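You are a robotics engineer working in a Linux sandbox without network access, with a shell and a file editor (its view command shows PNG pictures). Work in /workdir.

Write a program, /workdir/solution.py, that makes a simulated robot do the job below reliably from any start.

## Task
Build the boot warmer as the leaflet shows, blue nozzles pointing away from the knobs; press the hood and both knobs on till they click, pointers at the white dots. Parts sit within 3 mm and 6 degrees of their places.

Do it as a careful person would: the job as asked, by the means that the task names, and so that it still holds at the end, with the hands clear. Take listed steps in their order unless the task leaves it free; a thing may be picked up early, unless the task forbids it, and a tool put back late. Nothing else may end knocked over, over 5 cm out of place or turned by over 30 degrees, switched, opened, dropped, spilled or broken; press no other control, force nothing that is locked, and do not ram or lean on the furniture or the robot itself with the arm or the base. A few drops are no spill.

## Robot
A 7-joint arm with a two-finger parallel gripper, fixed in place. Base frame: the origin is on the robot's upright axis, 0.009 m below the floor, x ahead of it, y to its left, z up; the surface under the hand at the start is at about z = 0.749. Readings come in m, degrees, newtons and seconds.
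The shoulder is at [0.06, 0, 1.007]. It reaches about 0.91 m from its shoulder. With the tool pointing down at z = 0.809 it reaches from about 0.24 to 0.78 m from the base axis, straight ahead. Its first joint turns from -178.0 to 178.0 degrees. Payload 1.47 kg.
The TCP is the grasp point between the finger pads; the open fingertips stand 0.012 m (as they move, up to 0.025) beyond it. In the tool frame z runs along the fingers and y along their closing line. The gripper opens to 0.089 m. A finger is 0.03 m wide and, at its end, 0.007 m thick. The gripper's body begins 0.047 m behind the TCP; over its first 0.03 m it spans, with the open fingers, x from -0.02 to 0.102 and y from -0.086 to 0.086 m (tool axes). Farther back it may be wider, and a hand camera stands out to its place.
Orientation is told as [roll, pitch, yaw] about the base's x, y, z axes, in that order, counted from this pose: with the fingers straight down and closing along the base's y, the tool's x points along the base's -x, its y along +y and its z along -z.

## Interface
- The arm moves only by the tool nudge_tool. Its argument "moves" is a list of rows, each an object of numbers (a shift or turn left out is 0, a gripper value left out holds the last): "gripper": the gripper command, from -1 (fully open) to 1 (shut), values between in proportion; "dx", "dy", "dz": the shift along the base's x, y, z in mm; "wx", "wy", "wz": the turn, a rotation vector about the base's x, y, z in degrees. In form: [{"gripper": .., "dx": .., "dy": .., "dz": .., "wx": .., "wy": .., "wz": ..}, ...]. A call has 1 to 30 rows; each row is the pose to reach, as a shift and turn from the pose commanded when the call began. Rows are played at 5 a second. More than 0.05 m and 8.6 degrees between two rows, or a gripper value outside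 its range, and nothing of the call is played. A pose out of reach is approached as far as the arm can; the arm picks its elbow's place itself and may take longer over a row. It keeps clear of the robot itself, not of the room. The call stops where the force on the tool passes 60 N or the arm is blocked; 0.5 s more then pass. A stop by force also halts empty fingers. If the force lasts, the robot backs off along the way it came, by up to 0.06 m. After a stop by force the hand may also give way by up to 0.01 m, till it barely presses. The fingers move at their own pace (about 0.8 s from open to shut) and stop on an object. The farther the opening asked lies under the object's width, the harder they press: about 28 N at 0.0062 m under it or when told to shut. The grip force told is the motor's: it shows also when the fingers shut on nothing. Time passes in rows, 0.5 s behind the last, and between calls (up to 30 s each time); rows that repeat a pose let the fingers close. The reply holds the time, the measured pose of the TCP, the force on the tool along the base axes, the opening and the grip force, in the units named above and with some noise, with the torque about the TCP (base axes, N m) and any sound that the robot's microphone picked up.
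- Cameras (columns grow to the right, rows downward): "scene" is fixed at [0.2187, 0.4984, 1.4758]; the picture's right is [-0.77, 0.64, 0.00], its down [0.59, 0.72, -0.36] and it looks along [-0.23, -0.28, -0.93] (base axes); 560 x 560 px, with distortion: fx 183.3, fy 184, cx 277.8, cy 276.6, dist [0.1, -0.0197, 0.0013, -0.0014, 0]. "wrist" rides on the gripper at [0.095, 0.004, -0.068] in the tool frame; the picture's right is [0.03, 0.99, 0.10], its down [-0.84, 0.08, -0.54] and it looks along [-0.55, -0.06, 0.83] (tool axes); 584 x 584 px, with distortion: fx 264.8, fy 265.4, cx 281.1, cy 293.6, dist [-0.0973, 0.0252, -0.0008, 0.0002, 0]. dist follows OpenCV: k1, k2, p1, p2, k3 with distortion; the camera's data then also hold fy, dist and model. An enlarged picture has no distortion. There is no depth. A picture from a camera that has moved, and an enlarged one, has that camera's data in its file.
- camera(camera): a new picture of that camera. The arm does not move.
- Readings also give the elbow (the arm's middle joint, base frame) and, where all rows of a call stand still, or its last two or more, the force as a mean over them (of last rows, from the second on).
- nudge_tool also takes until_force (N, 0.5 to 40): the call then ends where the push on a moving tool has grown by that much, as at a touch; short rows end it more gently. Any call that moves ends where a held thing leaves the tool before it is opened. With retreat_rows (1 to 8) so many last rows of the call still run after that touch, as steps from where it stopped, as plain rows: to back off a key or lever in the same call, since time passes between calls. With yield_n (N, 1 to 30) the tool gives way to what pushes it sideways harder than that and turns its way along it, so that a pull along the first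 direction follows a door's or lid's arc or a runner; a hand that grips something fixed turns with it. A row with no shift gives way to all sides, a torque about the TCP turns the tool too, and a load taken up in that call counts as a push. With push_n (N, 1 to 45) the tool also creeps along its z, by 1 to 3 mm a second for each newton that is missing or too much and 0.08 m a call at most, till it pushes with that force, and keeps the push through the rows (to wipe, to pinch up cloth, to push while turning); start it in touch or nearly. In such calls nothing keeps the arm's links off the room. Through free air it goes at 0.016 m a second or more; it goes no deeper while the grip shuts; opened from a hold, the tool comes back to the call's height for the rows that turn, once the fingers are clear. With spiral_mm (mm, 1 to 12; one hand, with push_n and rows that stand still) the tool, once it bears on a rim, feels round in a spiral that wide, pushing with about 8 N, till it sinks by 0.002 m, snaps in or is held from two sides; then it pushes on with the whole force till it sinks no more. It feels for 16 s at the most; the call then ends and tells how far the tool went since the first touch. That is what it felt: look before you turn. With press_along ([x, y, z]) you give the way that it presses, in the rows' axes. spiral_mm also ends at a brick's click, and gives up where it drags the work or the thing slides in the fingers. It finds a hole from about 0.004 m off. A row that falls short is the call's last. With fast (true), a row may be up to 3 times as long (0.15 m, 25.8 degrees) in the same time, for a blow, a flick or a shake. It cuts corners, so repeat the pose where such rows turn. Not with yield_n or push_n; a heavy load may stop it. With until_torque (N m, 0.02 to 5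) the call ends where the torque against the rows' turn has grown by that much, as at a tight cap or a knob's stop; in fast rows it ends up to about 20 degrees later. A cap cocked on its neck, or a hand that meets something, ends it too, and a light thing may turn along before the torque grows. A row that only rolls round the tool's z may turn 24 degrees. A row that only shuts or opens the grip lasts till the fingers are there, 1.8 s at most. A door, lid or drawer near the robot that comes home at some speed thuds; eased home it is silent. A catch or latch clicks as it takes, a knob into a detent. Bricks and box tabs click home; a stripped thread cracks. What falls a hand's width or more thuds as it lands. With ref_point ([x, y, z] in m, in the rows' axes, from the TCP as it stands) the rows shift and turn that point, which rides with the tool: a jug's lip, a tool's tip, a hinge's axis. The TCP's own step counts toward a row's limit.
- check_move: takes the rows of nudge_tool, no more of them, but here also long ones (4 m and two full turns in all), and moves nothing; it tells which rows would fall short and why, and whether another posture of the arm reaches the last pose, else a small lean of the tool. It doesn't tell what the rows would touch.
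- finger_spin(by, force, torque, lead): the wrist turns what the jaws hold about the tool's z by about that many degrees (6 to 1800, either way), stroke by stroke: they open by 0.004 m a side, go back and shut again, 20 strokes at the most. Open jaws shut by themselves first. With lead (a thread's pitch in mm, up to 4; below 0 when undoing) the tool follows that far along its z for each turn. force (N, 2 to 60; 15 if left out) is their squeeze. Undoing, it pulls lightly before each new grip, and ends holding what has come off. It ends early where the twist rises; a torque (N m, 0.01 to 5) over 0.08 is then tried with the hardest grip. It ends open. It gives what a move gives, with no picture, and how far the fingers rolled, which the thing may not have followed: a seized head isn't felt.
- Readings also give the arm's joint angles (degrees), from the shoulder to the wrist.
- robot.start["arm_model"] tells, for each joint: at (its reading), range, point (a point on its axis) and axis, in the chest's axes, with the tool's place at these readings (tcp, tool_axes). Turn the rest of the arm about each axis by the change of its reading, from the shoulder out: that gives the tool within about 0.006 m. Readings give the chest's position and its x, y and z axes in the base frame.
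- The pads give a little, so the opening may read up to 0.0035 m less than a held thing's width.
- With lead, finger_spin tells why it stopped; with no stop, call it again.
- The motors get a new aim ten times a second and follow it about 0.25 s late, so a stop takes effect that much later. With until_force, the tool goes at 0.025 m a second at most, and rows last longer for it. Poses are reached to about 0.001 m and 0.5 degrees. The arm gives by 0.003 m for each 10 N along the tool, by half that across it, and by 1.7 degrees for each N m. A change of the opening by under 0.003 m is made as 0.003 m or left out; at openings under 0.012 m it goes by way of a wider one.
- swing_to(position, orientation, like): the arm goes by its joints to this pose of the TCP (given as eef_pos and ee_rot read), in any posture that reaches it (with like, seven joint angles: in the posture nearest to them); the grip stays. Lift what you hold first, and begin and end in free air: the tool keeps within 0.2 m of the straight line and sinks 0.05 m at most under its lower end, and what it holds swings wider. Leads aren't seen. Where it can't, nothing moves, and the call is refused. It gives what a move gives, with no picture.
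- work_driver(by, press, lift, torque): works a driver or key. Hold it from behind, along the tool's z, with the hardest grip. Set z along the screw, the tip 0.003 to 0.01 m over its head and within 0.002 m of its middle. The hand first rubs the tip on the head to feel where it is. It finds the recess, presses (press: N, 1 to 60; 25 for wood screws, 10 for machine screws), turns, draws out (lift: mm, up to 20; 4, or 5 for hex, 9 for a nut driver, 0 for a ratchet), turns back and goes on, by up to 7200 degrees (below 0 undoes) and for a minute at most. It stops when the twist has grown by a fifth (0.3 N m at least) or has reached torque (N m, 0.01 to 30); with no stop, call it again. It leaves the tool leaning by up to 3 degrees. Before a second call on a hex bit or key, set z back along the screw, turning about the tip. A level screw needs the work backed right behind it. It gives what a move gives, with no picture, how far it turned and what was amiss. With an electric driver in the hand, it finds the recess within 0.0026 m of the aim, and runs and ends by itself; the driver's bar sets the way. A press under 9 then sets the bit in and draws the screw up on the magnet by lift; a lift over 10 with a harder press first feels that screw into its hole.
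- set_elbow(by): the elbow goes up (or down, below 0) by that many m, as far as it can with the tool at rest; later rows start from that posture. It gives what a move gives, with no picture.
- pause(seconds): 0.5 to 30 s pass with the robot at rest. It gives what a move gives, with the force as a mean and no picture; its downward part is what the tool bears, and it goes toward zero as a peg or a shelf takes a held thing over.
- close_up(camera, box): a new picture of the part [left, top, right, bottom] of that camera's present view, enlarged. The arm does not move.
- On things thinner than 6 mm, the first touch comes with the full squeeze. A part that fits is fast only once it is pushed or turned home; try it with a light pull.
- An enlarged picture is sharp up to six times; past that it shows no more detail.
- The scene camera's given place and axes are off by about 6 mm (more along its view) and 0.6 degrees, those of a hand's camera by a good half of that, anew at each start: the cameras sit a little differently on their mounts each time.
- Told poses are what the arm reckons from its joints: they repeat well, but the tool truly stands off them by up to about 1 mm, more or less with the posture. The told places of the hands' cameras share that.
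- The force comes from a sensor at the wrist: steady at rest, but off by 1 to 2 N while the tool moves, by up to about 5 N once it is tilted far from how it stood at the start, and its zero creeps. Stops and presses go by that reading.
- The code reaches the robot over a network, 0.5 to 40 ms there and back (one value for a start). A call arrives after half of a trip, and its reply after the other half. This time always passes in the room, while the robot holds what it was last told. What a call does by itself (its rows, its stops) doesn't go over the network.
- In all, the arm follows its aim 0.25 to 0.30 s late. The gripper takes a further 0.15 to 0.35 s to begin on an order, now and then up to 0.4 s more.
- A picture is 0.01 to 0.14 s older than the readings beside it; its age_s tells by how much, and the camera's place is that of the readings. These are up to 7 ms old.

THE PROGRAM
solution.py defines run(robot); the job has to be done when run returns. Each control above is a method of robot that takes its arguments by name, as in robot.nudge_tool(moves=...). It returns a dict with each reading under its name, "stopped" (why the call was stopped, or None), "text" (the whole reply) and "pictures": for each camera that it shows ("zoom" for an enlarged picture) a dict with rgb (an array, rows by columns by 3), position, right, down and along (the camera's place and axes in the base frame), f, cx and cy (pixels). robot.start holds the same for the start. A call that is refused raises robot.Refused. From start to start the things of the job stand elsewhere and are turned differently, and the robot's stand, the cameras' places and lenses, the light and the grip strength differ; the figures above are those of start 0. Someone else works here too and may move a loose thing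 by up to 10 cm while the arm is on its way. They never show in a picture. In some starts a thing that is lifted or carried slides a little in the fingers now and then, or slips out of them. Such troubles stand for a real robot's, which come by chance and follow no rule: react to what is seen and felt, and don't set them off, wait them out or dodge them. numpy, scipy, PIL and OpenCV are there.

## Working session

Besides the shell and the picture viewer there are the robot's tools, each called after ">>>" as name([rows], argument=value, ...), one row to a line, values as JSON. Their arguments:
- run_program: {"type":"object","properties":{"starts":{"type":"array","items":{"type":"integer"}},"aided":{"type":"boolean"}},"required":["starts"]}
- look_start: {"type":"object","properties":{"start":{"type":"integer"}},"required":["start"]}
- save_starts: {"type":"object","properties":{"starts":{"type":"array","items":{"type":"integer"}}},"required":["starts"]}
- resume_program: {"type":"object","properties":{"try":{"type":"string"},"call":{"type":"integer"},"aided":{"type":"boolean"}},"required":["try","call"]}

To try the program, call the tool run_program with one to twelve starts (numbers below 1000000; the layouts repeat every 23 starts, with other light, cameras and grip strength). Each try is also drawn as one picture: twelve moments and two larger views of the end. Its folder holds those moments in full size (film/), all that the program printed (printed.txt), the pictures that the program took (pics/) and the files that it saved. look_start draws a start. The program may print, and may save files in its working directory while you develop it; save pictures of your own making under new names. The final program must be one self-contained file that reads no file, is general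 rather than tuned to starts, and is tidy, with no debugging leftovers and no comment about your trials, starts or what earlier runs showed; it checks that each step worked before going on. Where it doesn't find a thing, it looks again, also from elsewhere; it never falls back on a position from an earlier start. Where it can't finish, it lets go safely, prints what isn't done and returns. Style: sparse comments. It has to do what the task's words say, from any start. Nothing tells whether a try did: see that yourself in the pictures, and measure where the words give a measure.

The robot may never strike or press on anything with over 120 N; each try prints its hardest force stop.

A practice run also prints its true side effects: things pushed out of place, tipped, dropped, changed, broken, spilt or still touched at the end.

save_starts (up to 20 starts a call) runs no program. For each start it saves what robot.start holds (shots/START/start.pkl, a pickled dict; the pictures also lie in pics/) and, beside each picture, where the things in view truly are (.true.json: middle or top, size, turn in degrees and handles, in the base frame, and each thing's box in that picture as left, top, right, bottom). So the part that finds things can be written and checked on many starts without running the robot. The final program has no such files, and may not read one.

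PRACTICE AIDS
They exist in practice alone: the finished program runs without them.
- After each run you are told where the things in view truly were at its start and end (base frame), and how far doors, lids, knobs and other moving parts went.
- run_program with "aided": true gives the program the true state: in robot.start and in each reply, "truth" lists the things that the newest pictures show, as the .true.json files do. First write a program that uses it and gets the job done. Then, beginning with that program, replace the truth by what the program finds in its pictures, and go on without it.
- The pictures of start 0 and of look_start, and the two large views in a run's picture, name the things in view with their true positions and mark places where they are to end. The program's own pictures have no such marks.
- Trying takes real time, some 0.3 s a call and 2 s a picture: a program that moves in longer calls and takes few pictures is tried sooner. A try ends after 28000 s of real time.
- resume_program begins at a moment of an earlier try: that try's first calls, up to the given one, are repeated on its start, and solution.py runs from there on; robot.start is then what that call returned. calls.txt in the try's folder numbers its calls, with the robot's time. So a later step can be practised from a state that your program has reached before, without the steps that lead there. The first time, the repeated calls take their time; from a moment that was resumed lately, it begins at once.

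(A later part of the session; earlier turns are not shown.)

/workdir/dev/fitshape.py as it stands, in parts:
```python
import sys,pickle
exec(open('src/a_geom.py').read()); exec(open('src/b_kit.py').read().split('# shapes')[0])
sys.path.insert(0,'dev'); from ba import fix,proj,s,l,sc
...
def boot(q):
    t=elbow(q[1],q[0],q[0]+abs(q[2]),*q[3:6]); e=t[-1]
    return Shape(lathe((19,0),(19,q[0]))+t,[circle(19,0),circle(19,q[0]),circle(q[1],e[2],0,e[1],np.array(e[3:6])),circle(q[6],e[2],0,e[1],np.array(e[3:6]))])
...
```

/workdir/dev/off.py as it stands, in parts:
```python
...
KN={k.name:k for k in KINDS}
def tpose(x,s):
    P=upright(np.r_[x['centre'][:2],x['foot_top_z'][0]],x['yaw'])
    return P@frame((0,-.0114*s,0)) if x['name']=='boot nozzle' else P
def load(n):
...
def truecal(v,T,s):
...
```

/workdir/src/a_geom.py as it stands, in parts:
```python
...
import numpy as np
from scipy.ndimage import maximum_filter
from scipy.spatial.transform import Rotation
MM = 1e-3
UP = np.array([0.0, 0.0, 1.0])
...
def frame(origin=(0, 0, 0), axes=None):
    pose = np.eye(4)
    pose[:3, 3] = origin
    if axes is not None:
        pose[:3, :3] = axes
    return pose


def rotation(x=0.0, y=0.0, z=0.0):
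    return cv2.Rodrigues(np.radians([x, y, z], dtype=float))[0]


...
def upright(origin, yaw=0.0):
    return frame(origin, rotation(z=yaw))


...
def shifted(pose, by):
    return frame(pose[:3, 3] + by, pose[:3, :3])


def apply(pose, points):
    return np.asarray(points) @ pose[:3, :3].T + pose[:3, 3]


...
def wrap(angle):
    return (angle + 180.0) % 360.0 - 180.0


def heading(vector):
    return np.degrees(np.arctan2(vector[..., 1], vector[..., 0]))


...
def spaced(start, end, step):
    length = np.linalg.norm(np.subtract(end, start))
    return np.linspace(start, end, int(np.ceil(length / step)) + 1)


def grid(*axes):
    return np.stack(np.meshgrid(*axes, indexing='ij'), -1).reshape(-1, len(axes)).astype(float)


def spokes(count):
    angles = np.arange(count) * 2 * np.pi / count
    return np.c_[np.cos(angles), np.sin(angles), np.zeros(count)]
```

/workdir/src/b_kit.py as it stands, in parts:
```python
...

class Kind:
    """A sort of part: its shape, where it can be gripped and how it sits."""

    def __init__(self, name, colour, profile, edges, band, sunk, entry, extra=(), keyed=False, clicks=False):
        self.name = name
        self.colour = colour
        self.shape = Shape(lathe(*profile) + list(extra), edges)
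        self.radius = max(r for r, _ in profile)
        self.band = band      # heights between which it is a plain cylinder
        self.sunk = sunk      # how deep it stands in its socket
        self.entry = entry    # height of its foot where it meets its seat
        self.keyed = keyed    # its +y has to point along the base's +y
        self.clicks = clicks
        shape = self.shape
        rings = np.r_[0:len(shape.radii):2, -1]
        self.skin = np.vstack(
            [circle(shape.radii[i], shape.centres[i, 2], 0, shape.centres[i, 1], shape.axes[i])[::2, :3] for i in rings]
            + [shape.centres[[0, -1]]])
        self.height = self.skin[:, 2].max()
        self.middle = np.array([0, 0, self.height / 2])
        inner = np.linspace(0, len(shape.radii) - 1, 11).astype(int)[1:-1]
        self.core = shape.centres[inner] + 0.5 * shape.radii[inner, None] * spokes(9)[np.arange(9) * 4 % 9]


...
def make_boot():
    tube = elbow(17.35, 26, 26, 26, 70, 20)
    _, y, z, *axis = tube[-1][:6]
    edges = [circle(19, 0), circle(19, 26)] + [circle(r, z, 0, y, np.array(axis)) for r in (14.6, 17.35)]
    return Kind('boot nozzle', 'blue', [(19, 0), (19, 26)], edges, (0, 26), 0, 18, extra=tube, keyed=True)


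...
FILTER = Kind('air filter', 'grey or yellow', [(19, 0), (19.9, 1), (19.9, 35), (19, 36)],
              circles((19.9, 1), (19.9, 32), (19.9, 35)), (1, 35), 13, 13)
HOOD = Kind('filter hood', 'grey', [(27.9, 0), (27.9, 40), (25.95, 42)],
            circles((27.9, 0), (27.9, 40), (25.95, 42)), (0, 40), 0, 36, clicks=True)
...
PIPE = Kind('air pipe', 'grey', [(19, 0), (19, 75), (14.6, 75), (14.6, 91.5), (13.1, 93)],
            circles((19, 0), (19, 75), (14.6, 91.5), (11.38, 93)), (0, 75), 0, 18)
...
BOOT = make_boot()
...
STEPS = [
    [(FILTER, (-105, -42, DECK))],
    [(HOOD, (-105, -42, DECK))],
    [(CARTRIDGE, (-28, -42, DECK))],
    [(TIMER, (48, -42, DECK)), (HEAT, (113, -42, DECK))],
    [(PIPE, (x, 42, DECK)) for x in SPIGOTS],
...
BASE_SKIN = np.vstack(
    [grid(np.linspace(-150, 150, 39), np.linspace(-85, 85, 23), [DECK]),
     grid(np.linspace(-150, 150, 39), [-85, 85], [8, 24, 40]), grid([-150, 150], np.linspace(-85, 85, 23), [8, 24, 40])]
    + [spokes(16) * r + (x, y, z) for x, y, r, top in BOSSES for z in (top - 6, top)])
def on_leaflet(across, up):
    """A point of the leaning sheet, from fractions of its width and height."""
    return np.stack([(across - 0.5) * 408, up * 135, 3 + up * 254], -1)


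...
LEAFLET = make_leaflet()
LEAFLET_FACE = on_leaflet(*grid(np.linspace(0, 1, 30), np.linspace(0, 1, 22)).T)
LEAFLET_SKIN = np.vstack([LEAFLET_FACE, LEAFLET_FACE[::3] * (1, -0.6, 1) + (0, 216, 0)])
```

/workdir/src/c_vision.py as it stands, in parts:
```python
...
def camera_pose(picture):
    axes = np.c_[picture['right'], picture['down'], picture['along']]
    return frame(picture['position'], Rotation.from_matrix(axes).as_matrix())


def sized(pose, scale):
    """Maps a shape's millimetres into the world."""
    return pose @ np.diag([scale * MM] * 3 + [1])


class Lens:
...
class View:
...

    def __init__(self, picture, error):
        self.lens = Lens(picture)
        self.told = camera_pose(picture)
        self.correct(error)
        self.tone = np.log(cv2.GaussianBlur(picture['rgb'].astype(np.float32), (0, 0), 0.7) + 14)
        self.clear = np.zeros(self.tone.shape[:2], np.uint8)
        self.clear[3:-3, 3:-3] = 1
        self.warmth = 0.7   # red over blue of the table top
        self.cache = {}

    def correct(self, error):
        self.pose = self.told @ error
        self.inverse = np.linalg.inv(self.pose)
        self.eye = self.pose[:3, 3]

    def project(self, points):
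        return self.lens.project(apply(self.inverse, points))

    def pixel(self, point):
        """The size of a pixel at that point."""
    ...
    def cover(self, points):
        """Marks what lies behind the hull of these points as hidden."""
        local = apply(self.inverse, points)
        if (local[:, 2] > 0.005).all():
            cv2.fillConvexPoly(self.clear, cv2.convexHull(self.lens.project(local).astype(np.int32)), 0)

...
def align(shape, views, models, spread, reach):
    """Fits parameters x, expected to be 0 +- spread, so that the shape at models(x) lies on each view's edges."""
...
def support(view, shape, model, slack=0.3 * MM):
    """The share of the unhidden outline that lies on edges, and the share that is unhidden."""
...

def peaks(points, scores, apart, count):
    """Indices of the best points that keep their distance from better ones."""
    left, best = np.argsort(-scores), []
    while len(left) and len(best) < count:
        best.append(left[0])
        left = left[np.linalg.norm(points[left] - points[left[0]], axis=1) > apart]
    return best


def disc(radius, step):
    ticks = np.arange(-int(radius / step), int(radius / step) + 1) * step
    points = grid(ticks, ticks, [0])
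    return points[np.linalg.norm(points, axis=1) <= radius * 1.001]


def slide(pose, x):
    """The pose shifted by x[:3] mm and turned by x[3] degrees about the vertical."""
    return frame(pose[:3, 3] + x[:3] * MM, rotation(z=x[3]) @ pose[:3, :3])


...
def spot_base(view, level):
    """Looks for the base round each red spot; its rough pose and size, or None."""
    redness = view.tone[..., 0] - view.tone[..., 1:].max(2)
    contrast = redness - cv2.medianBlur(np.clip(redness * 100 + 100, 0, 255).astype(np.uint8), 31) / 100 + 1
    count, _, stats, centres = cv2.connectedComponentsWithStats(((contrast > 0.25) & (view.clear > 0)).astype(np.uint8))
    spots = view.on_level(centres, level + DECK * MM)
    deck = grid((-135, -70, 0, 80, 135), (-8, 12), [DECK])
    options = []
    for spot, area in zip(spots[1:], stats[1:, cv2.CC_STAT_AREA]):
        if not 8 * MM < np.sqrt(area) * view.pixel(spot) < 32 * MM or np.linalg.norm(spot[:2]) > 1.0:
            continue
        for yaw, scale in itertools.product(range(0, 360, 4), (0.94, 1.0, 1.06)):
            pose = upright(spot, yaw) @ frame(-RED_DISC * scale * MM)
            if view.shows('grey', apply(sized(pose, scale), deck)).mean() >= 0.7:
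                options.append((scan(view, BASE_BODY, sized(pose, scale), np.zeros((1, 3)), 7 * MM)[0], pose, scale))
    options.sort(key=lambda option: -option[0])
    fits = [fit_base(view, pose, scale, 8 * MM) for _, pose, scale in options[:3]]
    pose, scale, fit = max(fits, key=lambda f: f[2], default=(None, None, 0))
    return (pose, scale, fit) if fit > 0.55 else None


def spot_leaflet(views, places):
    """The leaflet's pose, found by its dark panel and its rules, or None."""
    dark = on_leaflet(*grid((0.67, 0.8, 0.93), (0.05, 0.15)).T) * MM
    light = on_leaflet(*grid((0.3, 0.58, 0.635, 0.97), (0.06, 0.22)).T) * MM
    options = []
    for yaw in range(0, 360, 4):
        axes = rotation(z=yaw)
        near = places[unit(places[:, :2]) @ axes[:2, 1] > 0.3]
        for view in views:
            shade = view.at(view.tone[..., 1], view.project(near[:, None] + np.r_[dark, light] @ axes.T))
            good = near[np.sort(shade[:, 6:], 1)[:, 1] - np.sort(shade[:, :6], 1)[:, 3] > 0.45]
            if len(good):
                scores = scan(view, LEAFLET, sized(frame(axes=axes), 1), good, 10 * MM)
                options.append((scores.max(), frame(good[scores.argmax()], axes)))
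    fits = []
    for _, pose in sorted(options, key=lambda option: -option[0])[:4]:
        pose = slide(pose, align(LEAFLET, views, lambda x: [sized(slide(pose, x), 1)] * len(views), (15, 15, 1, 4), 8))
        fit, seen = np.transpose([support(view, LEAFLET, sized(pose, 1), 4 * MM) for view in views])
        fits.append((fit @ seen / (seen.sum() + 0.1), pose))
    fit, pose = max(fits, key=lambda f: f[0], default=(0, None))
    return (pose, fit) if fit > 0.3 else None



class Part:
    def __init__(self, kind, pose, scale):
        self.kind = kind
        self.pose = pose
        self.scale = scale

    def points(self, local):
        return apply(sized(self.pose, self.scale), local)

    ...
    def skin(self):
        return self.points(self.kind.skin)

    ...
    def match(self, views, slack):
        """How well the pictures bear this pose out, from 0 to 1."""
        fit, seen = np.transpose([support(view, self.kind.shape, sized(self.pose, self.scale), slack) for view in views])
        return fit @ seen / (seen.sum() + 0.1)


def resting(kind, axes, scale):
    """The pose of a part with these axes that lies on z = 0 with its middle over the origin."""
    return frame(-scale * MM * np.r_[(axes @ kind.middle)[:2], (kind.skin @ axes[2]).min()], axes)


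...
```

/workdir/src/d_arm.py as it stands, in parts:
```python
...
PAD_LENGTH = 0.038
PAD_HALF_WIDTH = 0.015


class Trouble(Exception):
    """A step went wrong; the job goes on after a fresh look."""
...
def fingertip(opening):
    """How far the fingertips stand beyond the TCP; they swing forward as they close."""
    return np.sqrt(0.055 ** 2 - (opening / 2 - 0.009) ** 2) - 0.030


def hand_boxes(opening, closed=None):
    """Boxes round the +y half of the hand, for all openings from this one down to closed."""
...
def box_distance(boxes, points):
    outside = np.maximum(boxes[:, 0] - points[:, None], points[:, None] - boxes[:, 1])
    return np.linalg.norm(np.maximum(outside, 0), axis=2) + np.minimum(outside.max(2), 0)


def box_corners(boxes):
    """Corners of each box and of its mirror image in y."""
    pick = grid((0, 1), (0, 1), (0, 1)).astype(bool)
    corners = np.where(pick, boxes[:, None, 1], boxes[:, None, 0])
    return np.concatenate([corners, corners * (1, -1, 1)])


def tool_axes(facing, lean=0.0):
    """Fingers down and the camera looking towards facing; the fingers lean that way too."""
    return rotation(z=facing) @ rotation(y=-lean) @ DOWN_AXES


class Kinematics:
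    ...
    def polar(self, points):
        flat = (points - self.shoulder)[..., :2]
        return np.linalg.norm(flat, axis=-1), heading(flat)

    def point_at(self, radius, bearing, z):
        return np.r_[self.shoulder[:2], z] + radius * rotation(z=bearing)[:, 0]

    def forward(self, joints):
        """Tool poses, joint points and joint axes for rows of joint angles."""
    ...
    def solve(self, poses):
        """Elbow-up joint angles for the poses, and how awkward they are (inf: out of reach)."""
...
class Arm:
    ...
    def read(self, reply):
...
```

View /workdir/v/a.png

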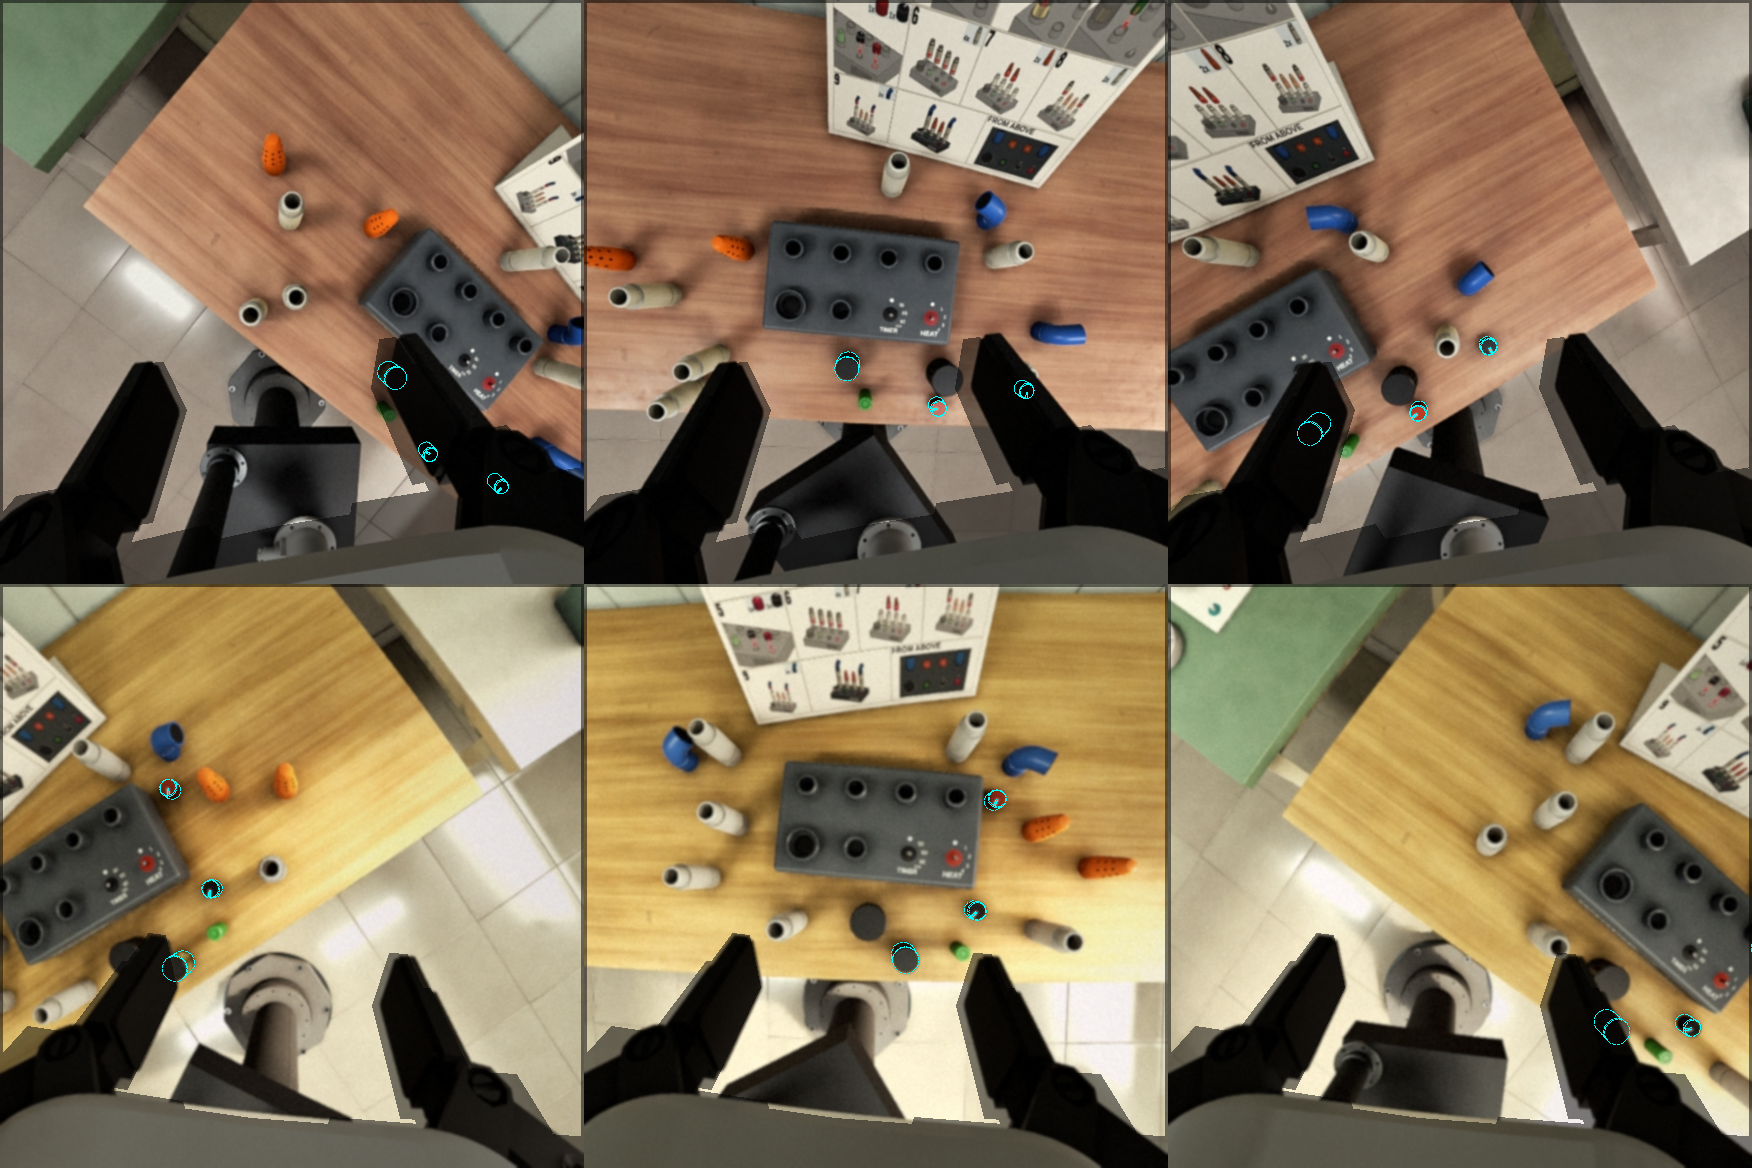

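```bash
cd /workdir && python3 - <<'EOF'
p='src/c_vision.py'; s=open(p).read()
s=s.replace('''    def __init__(self, picture, error):
        self.lens = Lens(picture)
        self.told = camera_pose(picture)
        self.correct(error)
        self.tone = np.log(cv2.GaussianBlur(picture['rgb'].astype(np.float32), (0, 0), 0.7) + 14)
        self.clear = np.zeros(self.tone.shape[:2], np.uint8)
        self.clear[3:-3, 3:-3] = 1
        self.warmth = 0.7   # red over blue of the table top
        self.cache = {}
''','''    def __init__(self, picture, error=np.eye(4), hand=(), warmth=0.7):
        self.lens = Lens(picture)
        self.told = camera_pose(picture)
        self.tone = np.log(cv2.GaussianBlur(picture['rgb'].astype(np.float32), (0, 0), 0.7) + 14)
        self.hand = hand        # corners of the boxes that block the view
        self.warmth = warmth    # red over blue of the table top
        self.cache = {}
        self.correct(error)
''').replace('''        self.eye = self.pose[:3, 3]
''','''        self.eye = self.pose[:3, 3]
        self.clear = np.zeros(self.tone.shape[:2], np.uint8)
        self.clear[3:-3, 3:-3] = 1
        for corners in self.hand:
            self.cover(corners)
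''').replace("return (pose, scale, fit) if fit > 0.55 else None","return (pose, scale) if fit > 0.55 else None")
old=s[s.index("    fits = []\n    for _, pose in sorted(options"):s.index("class Part:")]
s=s.replace(old,'''    fits = [fit_leaflet(views, pose) for _, pose in sorted(options, key=lambda option: -option[0])[:4]]
    fit, model = max(fits, key=lambda f: f[0], default=(0, None))
    return model if fit > 0.3 else None


def fit_leaflet(views, pose):
    def model(x):
        return sized(slide(pose, x), 1 + x[4] / 100)

    found = model(align(LEAFLET, views, lambda x: [model(x)] * len(views), (15, 15, 1, 4, 3), 8))
    return agreement(views, LEAFLET, found, 4 * MM), found


''').replace('''"""The leaflet's pose, found by its dark panel and its rules, or None."""''','''"""The leaflet's sized pose, found by its dark panel and its rules, or None."""''')
s=s.replace('''def peaks(points''','''def agreement(views, shape, model, slack):
    """How well the pictures bear the model out, from 0 to 1."""
    fit, seen = np.transpose([support(view, shape, model, slack) for view in views])
    return fit @ seen / (seen.sum() + 0.05)


def peaks(points''').replace('''        """How well the pictures bear this pose out, from 0 to 1."""
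        fit, seen = np.transpose([support(view, self.kind.shape, sized(self.pose, self.scale), slack) for view in views])
        return fit @ seen / (seen.sum() + 0.1)
''','''        return agreement(views, self.kind.shape, sized(self.pose, self.scale), slack)
''')
open(p,'w').write(s)
p='src/b_kit.py'; s=open(p).read()
s=s.replace("up * 135, 3 + up * 254","up * 144, 3 + up * 249")
s=s.replace("LEAFLET_SKIN = np.vstack([LEAFLET_FACE, LEAFLET_FACE[::3] * (1, -0.6, 1) + (0, 216, 0)])","LEAFLET_SKIN = np.vstack([LEAFLET_FACE * 1.04 - (0, 10, 0), LEAFLET_FACE[::3] * (1.04, -0.6, 1.04) + (0, 236, 0)])")
open(p,'w').write(s)
EOF
cat > src/e_plan.py <<'EOF'
# ---------------------------------------------------------------- planning

TABLE_GUESS = 0.745
OVER_PARTS = 0.12       # nothing loose stands this high
FINGER_PLAY = 0.011     # opening beyond a part's width, to take it or let it go
HOVER = 0.028           # from a held part's foot to its seat while both are measured
TILTS = (0, 10, 20, 30, 40, 50, 60, 90, 135)


class Bench:
    """What is known of the table and of the things on it."""

    def __init__(self, kin):
        self.kin = kin
        self.base = None
        self.scale = 1.0
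        self.leaflet = None
        self.bare = np.zeros((0, 3))    # places where the table top was seen
        self.loose = []
        self.seated = {}

    @property
    def level(self):
        return TABLE_GUESS if self.base is None else self.base[2, 3]

    def on_base(self, local):
        return apply(sized(self.base, self.scale), local)

    def seat_pose(self, seat):
        return frame(self.on_base(seat[1]), self.base[:3, :3])

    def places(self, step, near, far, sweep):
        """A grid on the table, within these distances from the shoulder and this angle from the base."""
        places = disc(far, step) + np.r_[self.kin.shoulder[:2], self.level]
        radius, bearing = self.kin.polar(places)
        return places[(radius > near) & (abs(wrap(bearing - self.kin.polar(self.base[:3, 3])[1])) < sweep)]

    def obstacles(self, but=None):
        points = [0.09 * spokes(24) + self.kin.point_at(0, 0, self.level + z) for z in np.arange(0, 0.36, 0.03)]
        if self.base is not None:
            points.append(self.on_base(BASE_SKIN))
        if self.leaflet is not None:
            points.append(apply(self.leaflet, LEAFLET_SKIN))
        return np.vstack(points + [part.skin for part in self.loose + list(self.seated.values()) if part is not but])

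    def clearance(self, poses, joints, boxes, but=None):
        """The room that hand and forearm have at each pose, up to 3 cm."""
        points = self.obstacles(but).astype(np.float32)
        tall = points[points[:, 2] > self.level + 0.06][::5]
        boxes = (boxes + np.array([[-3 * MM], [3 * MM]]) * (np.arange(len(boxes)) > 1)[:, None, None]).astype(np.float32)
        low, high = boxes.min((0, 1)) - 0.03, boxes.max((0, 1)) + 0.03
        room = (box_corners(boxes).reshape(-1, 3) @ poses[:, 2, :3].T + poses[:, 2, 3]).min(0) - self.level
        for i, (pose, links) in enumerate(zip(poses.astype(np.float32), self.kin.forward(joints)[1])):
            local = (points - pose[:3, 3]) @ pose[:3, :3]
            local[:, 1] = abs(local[:, 1])
            local = local[local[:, 2] < high[2]]
            hand = box_distance(boxes, local[((local > low) & (local < high)).all(1)])
            limb = np.vstack([spaced(links[3], links[5], 0.06), apply(pose, [(0, 0, -0.22), (0, 0, -0.3)])])
            room[i] = min(room[i], hand.min(initial=0.03), cdist(limb, tall).min() - 0.07)
        return room

    def rate(self, poses, rise, boxes, but=None):
        """What it costs to come down to each pose from that far above; inf where it can't be done."""
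        costs = np.full(len(poses), np.inf)
        some = np.flatnonzero(poses[:, 2, 2] < -0.45)
        if len(some):
            joints, strain = self.kin.solve(poses[some])
            strain = np.maximum(strain, self.kin.solve(frame(rise * UP) @ poses[some])[1])
            some, joints, strain = (a[np.isfinite(strain)] for a in (some, joints, strain))
        if len(some):
            room = self.clearance(poses[some], joints, boxes, but)
            costs[some] = np.where(room > 1.5 * MM, strain + 4 * MM / np.maximum(room, MM), np.inf)
        return costs

    def route(self, start, joints, goal, boxes):
        """The lowest clear way: a raised pose at each end, with the joint angles there."""
        ends = np.array([start, goal])
        lowest = (box_corners(boxes).reshape(-1, 3) @ ends[:, 2, :3].T + ends[:, 2, 3]).min(0)
        radius, bearing = self.kin.polar(ends[:, :3, 3])
        heights = self.level + np.arange(OVER_PARTS, 0.46, 0.035)
        for height, limit in sorted(itertools.product(heights, (1, 0.6, 0.48, 0.38)), key=lambda o: o[0] - 0.3 * o[1]):
            raised, angles = [], []
            for end, low, r, b in zip(ends, lowest, radius, bearing):
                z = end[2, 3] + max(height - low, 0)
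                options = np.array([frame(self.kin.point_at(min(r, limit) + step, b, z), end[:3, :3])
                                    for step in (0, -0.02, 0.03, -0.05, 0.07, -0.09, -0.14, -0.2)])
                found, strain = self.kin.solve(options)
                raised += list(options[np.isfinite(strain)][:1])
                angles += list(found[np.isfinite(strain)][:1])
            if len(raised) < 2:
                continue
            angles[0][6] = joints[6] + wrap(angles[0][6] - joints[6])
            sweep = spaced(*angles, 4)
            if self.clearance(self.kin.forward(sweep)[0], sweep, boxes).min() > 0.012 and all(
                    self.rises_freely(*leg, boxes) for leg in zip(ends, raised, angles)):
                return raised, angles
        raise Trouble('no clear way')

    def rises_freely(self, low, high, joints, boxes):
        poses = np.array([frame(point, low[:3, :3]) for point in spaced(low[:3, 3], high[:3, 3], 0.015)])
        room = self.clearance(poses, np.tile(joints, (len(poses), 1)), boxes)
        return room.min() > min(room[0], 0.012) - 2 * MM

    def free_spots(self, part):
        """Bare places within easy reach, roomiest first."""
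        radius, _ = self.kin.polar(self.bare)
        spots = self.bare[abs(radius - 0.53) < 0.11]
        room = cdist(spots[:, :2], self.obstacles(part)[::4, :2]).min(1)
        merit = np.minimum(room, 0.13) - 0.1 * np.linalg.norm(spots - part.middle, axis=1)
        return [spots[i] for i in peaks(spots, merit, 0.1, 3) if room[i] > 0.055]


def width_of(part):
    return 2 * part.kind.radius * part.scale * MM


def working_boxes(part):
    return hand_boxes(width_of(part) + FINGER_PLAY, width_of(part))


def spins(kind):
    angles = (75, 90, 105, 255, 270, 285) if kind is BOOT else range(0, 360, 15)
    return np.array([upright((0, 0, 0), angle) for angle in angles])


def holds(part, floor):
    """Tool poses in the part's frame, before any spin about its axis, and their costs.

    The fingers stay clear of what the part rests on, and above floor in the part's own frame.
    """
    size = part.scale * MM
    tip = fingertip(width_of(part))
    corners = box_corners(working_boxes(part)[:2]).reshape(-1, 3)
    band = np.arange(part.kind.band[0] * size, part.kind.band[1] * size, MM)[:, None] * UP
    ups = (part.pose @ spins(part.kind))[:, 2, :3]
    raised = part.pose[2, 3] - part.skin[:, 2].min()
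    places = grid(np.arange(-30, 31, 2), [0], np.arange(-30, 110, 1)) * MM
    found = {}
    for tilt in sorted({sign * tilt for tilt in TILTS for sign in (1, -1)}):
        axes = tool_axes(0, tilt)
        local = (band - places[:, None]) @ axes
        touching = (abs(local[..., 0]) < PAD_HALF_WIDTH - 3 * MM) & (abs(local[..., 2] - tip + PAD_LENGTH / 2) < PAD_LENGTH / 2 - MM)
        contact = np.maximum(touching.sum(1), 0.1)
        aside = abs((local[..., 0] * touching).sum(1)) / contact
        bite = ((tip - local[..., 2]) * touching).max(1)
        palm = (part.kind.skin * size @ axes[:, 2]).min() - places @ axes[:, 2] + 47 * MM
        fingers = corners @ axes.T
        room = np.minimum((places @ ups.T + (fingers @ ups.T).min(0)).max(1) + raised, places[:, 2] + fingers[:, 2].min() - floor)
        cost = (9 / contact) ** 2 + 2 * (aside / PAD_HALF_WIDTH) ** 2 + (5 * MM / (bite + MM)) ** 2
        cost += min(abs(tilt) / 45, 1.5) ** 2 * (2 if part.kind.clicks else 1)
        cost[(contact < 5) | (palm < 3 * MM) | (room < 2.5 * MM)] = np.inf
        for eagerness in (4, 120):
            i = np.argmin(cost + 2 * MM / np.maximum(room, MM) - eagerness * room)
            if np.isfinite(cost[i]):
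                found[tilt, i] = frame(places[i], axes), cost[i]
    return np.reshape([hold for hold, _ in found.values()], (-1, 4, 4)), np.array([cost for _, cost in found.values()])


def plan_move(bench, part, goals, floor=0.0):
    """The best (cost, grip, end pose) for the first of the goals that the part can be brought to, or None."""
    poses, costs = holds(part, floor)
    grips = spins(part.kind) @ poses[:, None]
    boxes = working_boxes(part)

    def rate(pose, wanted):
        rated = np.full(wanted.shape, np.inf)
        rated[wanted] = bench.rate(pose @ grips[wanted], 0.065, boxes, part)
        return rated

    taking = costs[:, None] + rate(part.pose, np.ones(grips.shape[:2], bool))
    fixed = part.kind is BOOT or (part.kind.keyed and part.tilt < 30)
    wanted = np.isfinite(taking) | (np.isfinite(taking).any(1, keepdims=True) & (not fixed))
    for goal in goals:
        total = taking[:, :, None] + rate(goal, wanted)[:, None, :]
        if fixed:
            total = np.where(np.eye(total.shape[1]), total, np.inf)
        if np.isfinite(total).any():
            hold, take, put = np.unravel_index(total.argmin(), total.shape)
            return total.min(), grips[hold, take], goal @ grips[hold, put] @ np.linalg.inv(grips[hold, take])
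    return None


EOF
sed -i 's/^from scipy.ndimage import maximum_filter/from scipy.spatial.distance import cdist/' src/a_geom.py
cat > dev/t_plan.py <<'EOF'
exec(open('/workdir/dev/off.py').read())
for n in map(int,sys.argv[1:]):
    st=pickle.load(open(f'/workdir/shots/{n}/start.pkl','rb')); T=json.load(open(f'/workdir/shots/{n}/pics/000_scene.true.json'))['things']
    kin=Kinematics(st); B=Bench(kin); s=B.scale=T[0]['size'][0]/.3; B.base=tpose(T[0],s)
    B.loose=[Part(KN[x['name']],tpose(x,s),s) for x in T[1:]]; o=[]; t0=time.time()
    if n<12:
        T2,_,V,_=load(n+46); W=V[:3]
        for v in W: truecal(v,T2,s)
        P=B.places(.012,.4,1.05,70); P[:,2]=T2[0]['foot_top_z'][0]
        B.leaflet=spot_leaflet(W,P); o.append('L' if B.leaflet is not None else 'NOLEAF')
    for step in STEPS:
        for seat in step:
            k=seat[0]; c=[p for p in B.loose if p.kind is k]; goal=B.seat_pose(seat)
            if c:
                p=max(c,key=lambda p:kin.polar(p.middle)[0]); r=plan_move(B,p,[goal],k.sunk*s*MM); B.loose.remove(p)
                if r is None: o.append('%s NONE(r%.2f)'%(k.name[:5],kin.polar(p.middle)[0]))
                else:
                    g=r[1]; o.append('%s %.1f/%d'%(k.name.split()[k in (PIPE,FILTER,HOOD)][:2],r[0],round(np.degrees(np.arctan2(-g[2,0],-g[2,2])))))
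            B.seated[seat]=Part(k,goal,s)
    print(n,'s%.2f'%s,' '.join(o),'%.0fs'%(time.time()-t0),flush=True)
EOF
export OMP_NUM_THREADS=1; (python3 dev/t_plan.py $(seq 0 2 22) > /tmp/a.txt 2>&1 &  python3 dev/t_plan.py $(seq 1 2 22) > /tmp/b.txt 2>&1; wait); cat /tmp/a.txt /tmp/b.txt
```

```text
0 s1.01 L fi 1.2/0 ho 1.3/0 sc 1.5/10 ti 2.5/0 he 2.9/0 pi 0.5/-10 pi 0.4/0 pi 0.4/0 pi 0.4/0 gl 2.4/-20 gl 2.2/0 pi 0.4/0 pi 0.4/0 bo 1.7/0 bo 1.7/0 15s
2 s0.97 L fi 1.3/0 ho 1.4/0 sc 1.6/10 ti 2.9/0 he 3.5/0 pi 0.5/-10 pi 0.4/0 pi 0.4/0 pi 0.4/0 gl 2.0/0 gl 2.0/0 pi 0.4/0 pi 0.4/0 bo 3.4/20 bo 1.8/0 15s
4 s0.98 L fi 1.3/0 ho 1.3/0 sc 1.3/0 ti 2.5/0 he 2.5/0 pi 1.4/-40 pi 0.5/-10 pi 0.4/0 pi 0.4/0 gl 2.3/-10 gl 2.3/-10 pi 0.6/-20 pi 0.5/-10 boot  NONE(r0.79) bo 2.0/-10 14s
6 s0.96 L fi 1.4/0 ho 1.4/-10 sc 1.4/0 ti 2.9/0 he 3.5/-10 pi 0.4/0 pi 0.4/0 pi 0.4/0 pi 0.4/0 gl 2.6/-20 gl 2.2/0 pi 0.4/0 pi 0.4/0 bo 1.9/0 bo 1.9/0 16s
8 s0.98 L fi 1.3/0 ho 1.3/0 sc 1.3/0 ti 2.5/0 he 2.5/0 pi 0.9/-30 pi 0.9/-20 pi 0.4/0 pi 0.5/10 gl 2.3/-10 gl 2.1/0 pi 0.4/0 pi 0.4/0 bo 1.8/0 bo 1.8/0 15s
10 s0.95 L fi 1.3/0 ho 1.4/0 sc 1.4/0 ti 2.9/0 he 2.9/0 pi 0.4/0 pi 0.4/0 pi 0.4/0 pi 0.5/0 gl 2.6/-20 gl 2.3/-10 pi 0.4/0 pi 0.4/0 boot  NONE(r0.73) bo 1.9/0 15s
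12 s0.94 fi 1.3/0 ho 1.4/10 sc 1.5/0 ti 2.9/0 he 2.9/0 pi 0.5/-10 pi 0.5/-10 pi 0.5/0 pi 0.4/0 gl 3.1/-30 gl 2.0/0 pi 0.4/0 pi 0.4/0 boot  NONE(r0.72) bo 2.5/0 11s
14 s0.98 fi 1.3/0 ho 1.3/0 sc 1.6/0 ti 2.5/0 he 2.5/0 pi 1.2/-40 pi 0.6/-20 pi 0.4/0 pi 0.4/0 gl 2.1/0 gl 2.3/10 pi 0.4/0 pi 0.5/-10 bo 2.5/-10 bo 2.0/-10 12s
16 s0.97 fi 2.0/10 ho 1.4/0 sc 1.3/0 ti 2.9/0 he 3.3/0 pi 0.4/0 pi 0.4/0 pi 0.4/0 pi 0.4/0 gl 2.0/0 gl 2.0/0 pi 0.4/0 pi 0.4/0 bo 2.9/-20 bo 1.8/0 12s
18 s1.05 fi 1.2/0 ho 1.1/0 sc 1.3/0 ti 2.2/0 he 2.2/0 pi 0.4/0 pi 0.4/0 pi 0.4/0 pi 0.4/0 gl 4.1/-30 gl 2.7/-30 pi 0.4/-10 pi 0.4/-10 boot  NONE(r0.75) bo 1.9/-10 11s
20 s1.00 fi 1.5/10 ho 1.4/-10 sc 1.6/10 ti 3.8/10 he 2.6/0 pi 0.5/-10 pi 0.5/-10 pi 0.4/0 pi 0.4/0 gl 2.2/0 gl 2.2/0 pi 0.4/0 pi 0.7/20 bo 1.9/0 bo 1.8/0 12s
22 s0.99 fi 1.3/0 ho 1.4/-10 sc 1.5/0 ti 2.5/0 he 2.5/0 pi 0.6/-20 pi 0.4/0 pi 0.4/0 pi 0.4/0 gl 2.1/0 gl 2.1/0 pi 0.4/0 pi 0.4/0 bo 1.8/0 bo 1.8/0 13s
1 s1.07 L fi 1.3/10 ho 1.2/10 sc 1.2/0 ti 2.2/0 he 2.2/0 pi 0.6/-20 pi 0.4/10 pi 0.4/0 pi 0.4/0 gl 2.8/-30 gl 2.8/-30 pi 0.4/0 pi 0.4/0 boot  NONE(r0.73) bo 1.7/0 15s
3 s1.05 L fi 1.2/0 ho 1.1/0 sc 1.3/0 ti 2.2/0 he 2.2/0 pi 0.6/-20 pi 0.5/-10 pi 0.5/-10 pi 0.4/0 gl 2.7/-30 gl 2.7/-30 pi 0.4/-10 pi 0.4/0 boot  NONE(r0.83) bo 1.7/0 13s
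5 s1.02 L fi 1.2/0 ho 3.5/-40 sc 1.3/0 ti 2.6/0 he 2.7/0 pi 0.5/-10 pi 0.4/0 pi 0.7/-10 pi 0.4/0 gl 2.4/0 gl 2.4/0 pi 0.4/0 pi 0.4/0 bo 2.1/-10 boot  NONE(r0.67) 14s
7 s1.08 L fi 1.1/0 ho 1.2/0 sc 1.7/-10 ti 2.3/0 he 2.2/0 pi 0.6/-10 pi 0.4/-10 pi 0.4/0 pi 0.4/0 gl 2.8/-30 gl 2.8/-30 pi 0.4/0 pi 0.4/0 bo 1.7/0 bo 1.8/-10 15s
9 s1.05 L fi 1.2/0 ho 1.1/0 sc 1.3/0 ti 2.2/0 he 2.6/0 pi 1.3/-30 pi 0.6/-20 pi 0.4/0 pi 0.4/0 gl 2.7/-30 gl 2.7/-30 pi 0.4/-10 pi 0.4/-10 boot  NONE(r0.81) boot  NONE(r0.77) 13s
11 s1.05 L fi 1.3/0 ho 1.2/0 sc 1.3/0 ti 2.4/0 he 2.2/0 pi 0.5/-10 pi 0.5/-10 pi 0.5/0 pi 0.4/0 gl 2.6/-30 gl 2.6/-30 pi 0.4/0 pi 0.4/10 bo 1.7/0 bo 1.7/0 15s
13 s0.98 fi 1.3/0 ho 1.4/-10 sc 1.5/0 ti 2.6/0 he 2.7/0 pi 0.4/0 pi 0.4/0 pi 0.4/0 pi 0.4/0 gl 2.1/0 gl 2.1/0 pi 0.4/0 pi 0.4/0 bo 2.3/20 bo 1.8/0 12s
15 s1.07 fi 1.2/0 ho 1.2/0 sc 1.2/0 ti 2.6/0 he 2.2/0 pi 0.6/-20 pi 0.6/-20 pi 0.4/0 pi 0.4/0 gl 2.9/-30 gl 2.8/-30 pi 0.4/0 pi 0.4/0 boot  NONE(r0.59) bo 1.8/-10 13s
17 s1.04 fi 1.2/0 ho 1.2/-10 sc 1.3/0 ti 2.3/0 he 2.3/0 pi 0.8/-20 pi 0.5/-10 pi 0.4/0 pi 0.4/0 gl 2.6/30 gl 2.6/30 pi 0.4/0 pi 0.4/-10 bo 1.8/0 bo 1.7/0 12s
19 s1.04 fi 1.3/0 ho 1.2/0 sc 1.3/0 ti 2.3/0 he 2.3/0 pi 0.5/-10 pi 0.5/-10 pi 0.4/0 pi 0.4/0 gl 2.6/30 gl 2.6/30 pi 0.4/0 pi 0.4/-10 bo 1.7/0 bo 1.9/-10 13s
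21 s1.04 fi 1.2/0 ho 1.2/0 sc 1.2/0 ti 2.3/0 he 2.3/0 pi 0.6/-20 pi 0.5/-10 pi 0.4/0 pi 0.4/0 gl 2.7/-30 gl 2.7/-30 pi 0.4/0 pi 0.4/-10 boot  NONE(r0.78) bo 1.9/-10 13s
```

```bash
cd /workdir && python3 - <<'EOF'
p='src/e_plan.py'; s=open(p).read()
s=s[:s.index("def spins(kind):")]+'''def backed_off(poses):
    return poses @ frame((0, 0, -STAND_OFF))


def grips_on(part, band, floor):
    """Yields (cost, hold, spin): the tool stands at band.pose @ SPINS[spin] @ hold in the part's frame.

    The fingers stay clear of what the part rests on, and above floor in the part's own frame.
    """
    size = part.scale * MM
    tip = fingertip(width_of(part))
    corners = box_corners(working_boxes(part)[:2]).reshape(-1, 3)
    spun = band.pose(size) @ SPINS
    skins = [apply(np.linalg.inv(pose), part.kind.skin[::2] * size) for pose in spun]
    ground = part.skin[:, 2].min()
    for tilt in TILTS:
        axes = tool_axes(0, tilt)
        places = grid(np.arange(-30, 31, 2), [0], np.arange(-30, band.length + 36)) * MM
        local = (np.arange(0, band.length * size, MM)[:, None] * UP - places[:, None]) @ axes
        bite = tip - local[..., 2]
        touching = (abs(local[..., 0]) < PAD_HALF_WIDTH - 3 * MM) & (bite > MM) & (bite < PAD_LENGTH)
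        places, local, bite, touching = (a[touching.sum(1) >= 5] for a in (places, local, bite, touching))
        aside = (local[..., 0] * touching).sum(1) / touching.sum(1)
        cost = (band.cost + (9 / touching.sum(1)) ** 2 + 2 * (aside / PAD_HALF_WIDTH) ** 2
                + (5 * MM / (bite * touching).max(1)) ** 2 + min(abs(tilt) / 45, 1.5) ** 2 * (1 + 2 * part.kind.clicks))
        x, _, z = (places @ axes).T
        for spin, (pose, skin) in enumerate(zip(spun, skins)):
            room = np.minimum(*(places @ up[:3] + (corners @ axes.T @ up[:3]).min() + up[3] - under
                                for up, under in ((pose[2], floor), ((part.pose @ pose)[2], ground))))
            skin = skin @ axes
            bulge = skin[abs(skin[:, 1]) > band.radius * size + 0.2 * MM]
            pinched = ((abs(bulge[:, 0] - x[:, None]) < PAD_HALF_WIDTH + 2 * MM) & (bulge[:, 2] - z[:, None] < tip + 2 * MM)).any(1)
            fits = np.flatnonzero((room > 2.5 * MM) & (z - skin[:, 2].min() < PALM - 3 * MM) & ~pinched)
            for i in {fits[np.argmin(cost[fits] + 2 * MM / room[fits] - shy * room[fits])] for shy in (4, 120) if len(fits)}:
                yield cost[i], frame(places[i], axes), spin


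def plan_move(bench, part, goals, floor=0.0):
    """The best (cost, grip, end pose) for the first of the goals that the part can be brought to, or None."""
    boxes = working_boxes(part)
    options = [(cost, band.pose(part.scale * MM) @ SPINS[spin] @ hold, hold)
               for band in part.kind.bands for cost, hold, spin in grips_on(part, band, floor)]
    if not options:
        return None
    costs, grips, holds = map(np.array, zip(*options))
    costs = costs + bench.rate(part.pose @ grips, boxes, part)
    costs, grips, holds = (a[np.isfinite(costs)] for a in (costs, grips, holds))
    if part.kind is BOOT or (part.kind.keyed and part.tilt < 30):
        puts, which = grips[:, None], np.arange(len(grips))
    else:
        holds, which = np.unique(holds, axis=0, return_inverse=True)
        puts = SPINS @ holds[:, None]
    for goal in goals:
        total = costs[:, None] + bench.rate(goal @ puts.reshape(-1, 4, 4), boxes, part).reshape(puts.shape[:2])[which.ravel()]
        if np.isfinite(total).any():
            take, put = np.unravel_index(total.argmin(), total.shape)
            return total.min(), grips[take], goal @ puts[which.ravel()[take], put] @ np.linalg.inv(grips[take])
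    return None


def stopovers(bench, part, goal):
    """Poses on the table from which the part is easier to take to its goal, best first."""
    for tip in (0, 90, -90):
        for spot in bench.free_spots(part):
            yaw = heading(goal[:3, 0]) + bench.kin.polar(spot)[1] - bench.kin.polar(goal[:3, 3])[1]
            for turn in sorted(range(-180, 180, 30), key=abs) if tip or part.kind.keyed else [0]:
                if not tip or part.tilt > 120:
                    yield shifted(resting(part.kind, rotation(z=yaw + turn) @ rotation(y=tip), part.scale), spot)


'''
old=s[s.index("    def rate(self"):s.index("    def route(self")]
s=s.replace(old,'''    def rate(self, poses, boxes, but=None):
        """What it costs to work at each pose; inf where it can't be done."""
        costs = np.where(poses[:, 2, 2] < -0.45, 0.0, np.inf)
        for stage, share in ((poses, 0.6), (backed_off(poses), 0.2), (frame(STAND_OFF * UP) @ poses, 0.2)):
            some = np.flatnonzero(np.isfinite(costs))
            joints, strain = self.kin.solve(stage[some])
            costs[some] += share * strain
            some, joints = some[np.isfinite(strain)], joints[np.isfinite(strain)]
            if len(some):
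                room = self.clearance(stage[some], joints, boxes, but)
                costs[some] += np.where(room > 1.5 * MM, share * 7 * MM / np.maximum(room, MM), np.inf)
        return costs

''')
s=s.replace("TILTS = (0, 10, 20, 30, 40, 50, 60, 90, 135)","STAND_OFF = 0.06        # from a grip to where the hand looks at the part\nTILTS = (*range(-60, 61, 10), -135, -90, 90, 135)\nSPINS = np.array([upright((0, 0, 0), angle) for angle in range(0, 360, 15)])")
open(p,'w').write(s)
p='src/d_arm.py'; s=open(p).read()
s=s.replace("PAD_HALF_WIDTH = 0.015\n","PAD_HALF_WIDTH = 0.015\nPALM = 0.047\n"); open(p,'w').write(s)
p='src/b_kit.py'; s=open(p).read()
s=s.replace('''class Kind:
''','''class Band:
    """A stretch of plain cylinder by which a part can be gripped."""

    def __init__(self, start, length, radius, bend=0.0, cost=0.0):
        self.start, self.length, self.radius, self.bend, self.cost = np.array(start), length, radius, bend, cost

    def pose(self, size):
        return frame(self.start * size, rotation(x=-self.bend))


class Kind:
''').replace("        self.band = band      # heights between which it is a plain cylinder\n","        self.bands = [Band((0, 0, band[0]), band[1] - band[0], self.radius)]\n")
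s=s.replace('''    return Kind('boot nozzle', 'blue', [(19, 0), (19, 26)], edges, (0, 26), 0, 18, extra=tube, keyed=True)
''','''    boot = Kind('boot nozzle', 'blue', [(19, 0), (19, 26)], edges, (0, 26), 0, 18, extra=tube, keyed=True)
    boot.bands.append(Band(tube[-9][:3], 20, 17.35, bend=70, cost=2.5))
    return boot
''')
open(p,'w').write(s)
p='dev/t_plan.py'; s=open(p).read()
s=s.replace("; B.loose.remove(p)\n","""
                while r is None:
                    if not len(B.bare): B.bare=B.places(.02,.3,.8,50)
                    q=plan_move(B,p,stopovers(B,p,goal))
                    if q is None: break
                    o.append('[stage %.1f]'%q[0]); p.pose=q[2]; r=plan_move(B,p,[goal],k.sunk*s*MM)
                    if len(o)>22: break
                B.loose.remove(p)
""").replace("round(np.degrees(np.arctan2(-g[2,0],-g[2,2])))))","round(np.degrees(np.arctan2(-g[2,0],-g[2,2]))))+('M' if abs(g[2,1])>.05 else ''))")
open(p,'w').write(s)
EOF
export OMP_NUM_THREADS=1; (python3 dev/t_plan.py $(seq 0 2 22) > /tmp/a.txt 2>&1 &  python3 dev/t_plan.py $(seq 1 2 22) > /tmp/b.txt 2>&1; wait); cat /tmp/a.txt /tmp/b.txt | sed 's/ fi.*gl / /'
```

```text
0 s1.01 L 2.5/0 pi 0.6/0 pi 0.6/0 bo 2.0/0 bo 2.0/0 22s
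2 s0.97 L 2.3/0 pi 0.6/0 pi 0.6/0 bo 4.3/-30 bo 2.5/10 21s
4 s0.98 L 2.5/0 pi 0.8/-10 pi 0.7/-10 [stage 6.3] bo 2.5/-10 bo 2.3/-10 21s
6 s0.96 L 2.5/0 pi 0.6/0 pi 0.6/0 bo 2.2/0 bo 2.2/0 23s
8 s0.98 L 2.4/0 pi 0.6/0 pi 0.6/0 bo 2.1/0 bo 2.1/0 21s
10 s0.95 L 2.5/-10 pi 0.6/0 pi 0.6/0 bo 5.9/23M bo 2.2/0 20s
12 s0.94 2.3/0 pi 0.6/0 pi 0.7/0 bo 6.5/27M bo 3.2/20 16s
14 s0.98 2.5/10 pi 0.6/0 pi 0.6/0 bo 6.3/27M bo 2.3/-10 17s
16 s0.97 2.3/0 pi 0.6/0 pi 0.6/0 bo 3.3/-30 bo 2.1/0 18s
18 s1.05 2.9/-30 pi 0.7/-10 pi 0.7/-10 bo 4.0/-40 bo 2.2/-10 15s
20 s1.00 2.5/0 pi 0.6/0 pi 0.9/20 bo 2.8/20 bo 2.2/10 17s
22 s0.99 2.4/0 pi 0.6/0 pi 0.6/0 bo 2.1/0 bo 2.1/0 18s
1 s1.07 L 3.0/-30 pi 0.6/0 pi 0.6/0 bo 6.1/-23M bo 1.9/0 22s
3 s1.05 L 3.0/-30 pi 0.7/-10 pi 0.6/0 [stage 3.3] bo 2.1/-10 bo 1.9/0 20s
5 s1.02 L 2.7/0 pi 0.6/0 pi 0.6/0 bo 3.1/-10 bo 6.4/-20 21s
7 s1.08 L 3.1/30 pi 0.6/0 pi 0.6/0 bo 1.9/0 bo 2.0/0 22s
9 s1.05 L 2.9/-30 pi 0.7/-10 pi 0.7/-10 bo 4.5/-40 [stage 5.0] bo 2.1/-10 19s
11 s1.05 L 2.9/-30 pi 0.6/0 pi 0.7/10 bo 1.9/0 bo 1.9/0 21s
13 s0.98 2.4/0 pi 0.6/0 pi 0.6/0 bo 2.7/20 bo 2.1/0 18s
15 s1.07 3.0/-30 pi 0.6/0 pi 0.6/0 bo 6.0/21M bo 2.1/0 19s
17 s1.04 2.9/-30 pi 0.6/0 pi 0.6/0 bo 2.4/10 bo 1.9/0 17s
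19 s1.04 2.9/-30 pi 0.6/0 pi 0.6/0 bo 1.9/0 bo 2.1/-10 17s
21 s1.04 3.0/-30 pi 0.6/0 pi 0.7/-10 bo 3.8/-40 bo 2.1/-10 17s
```

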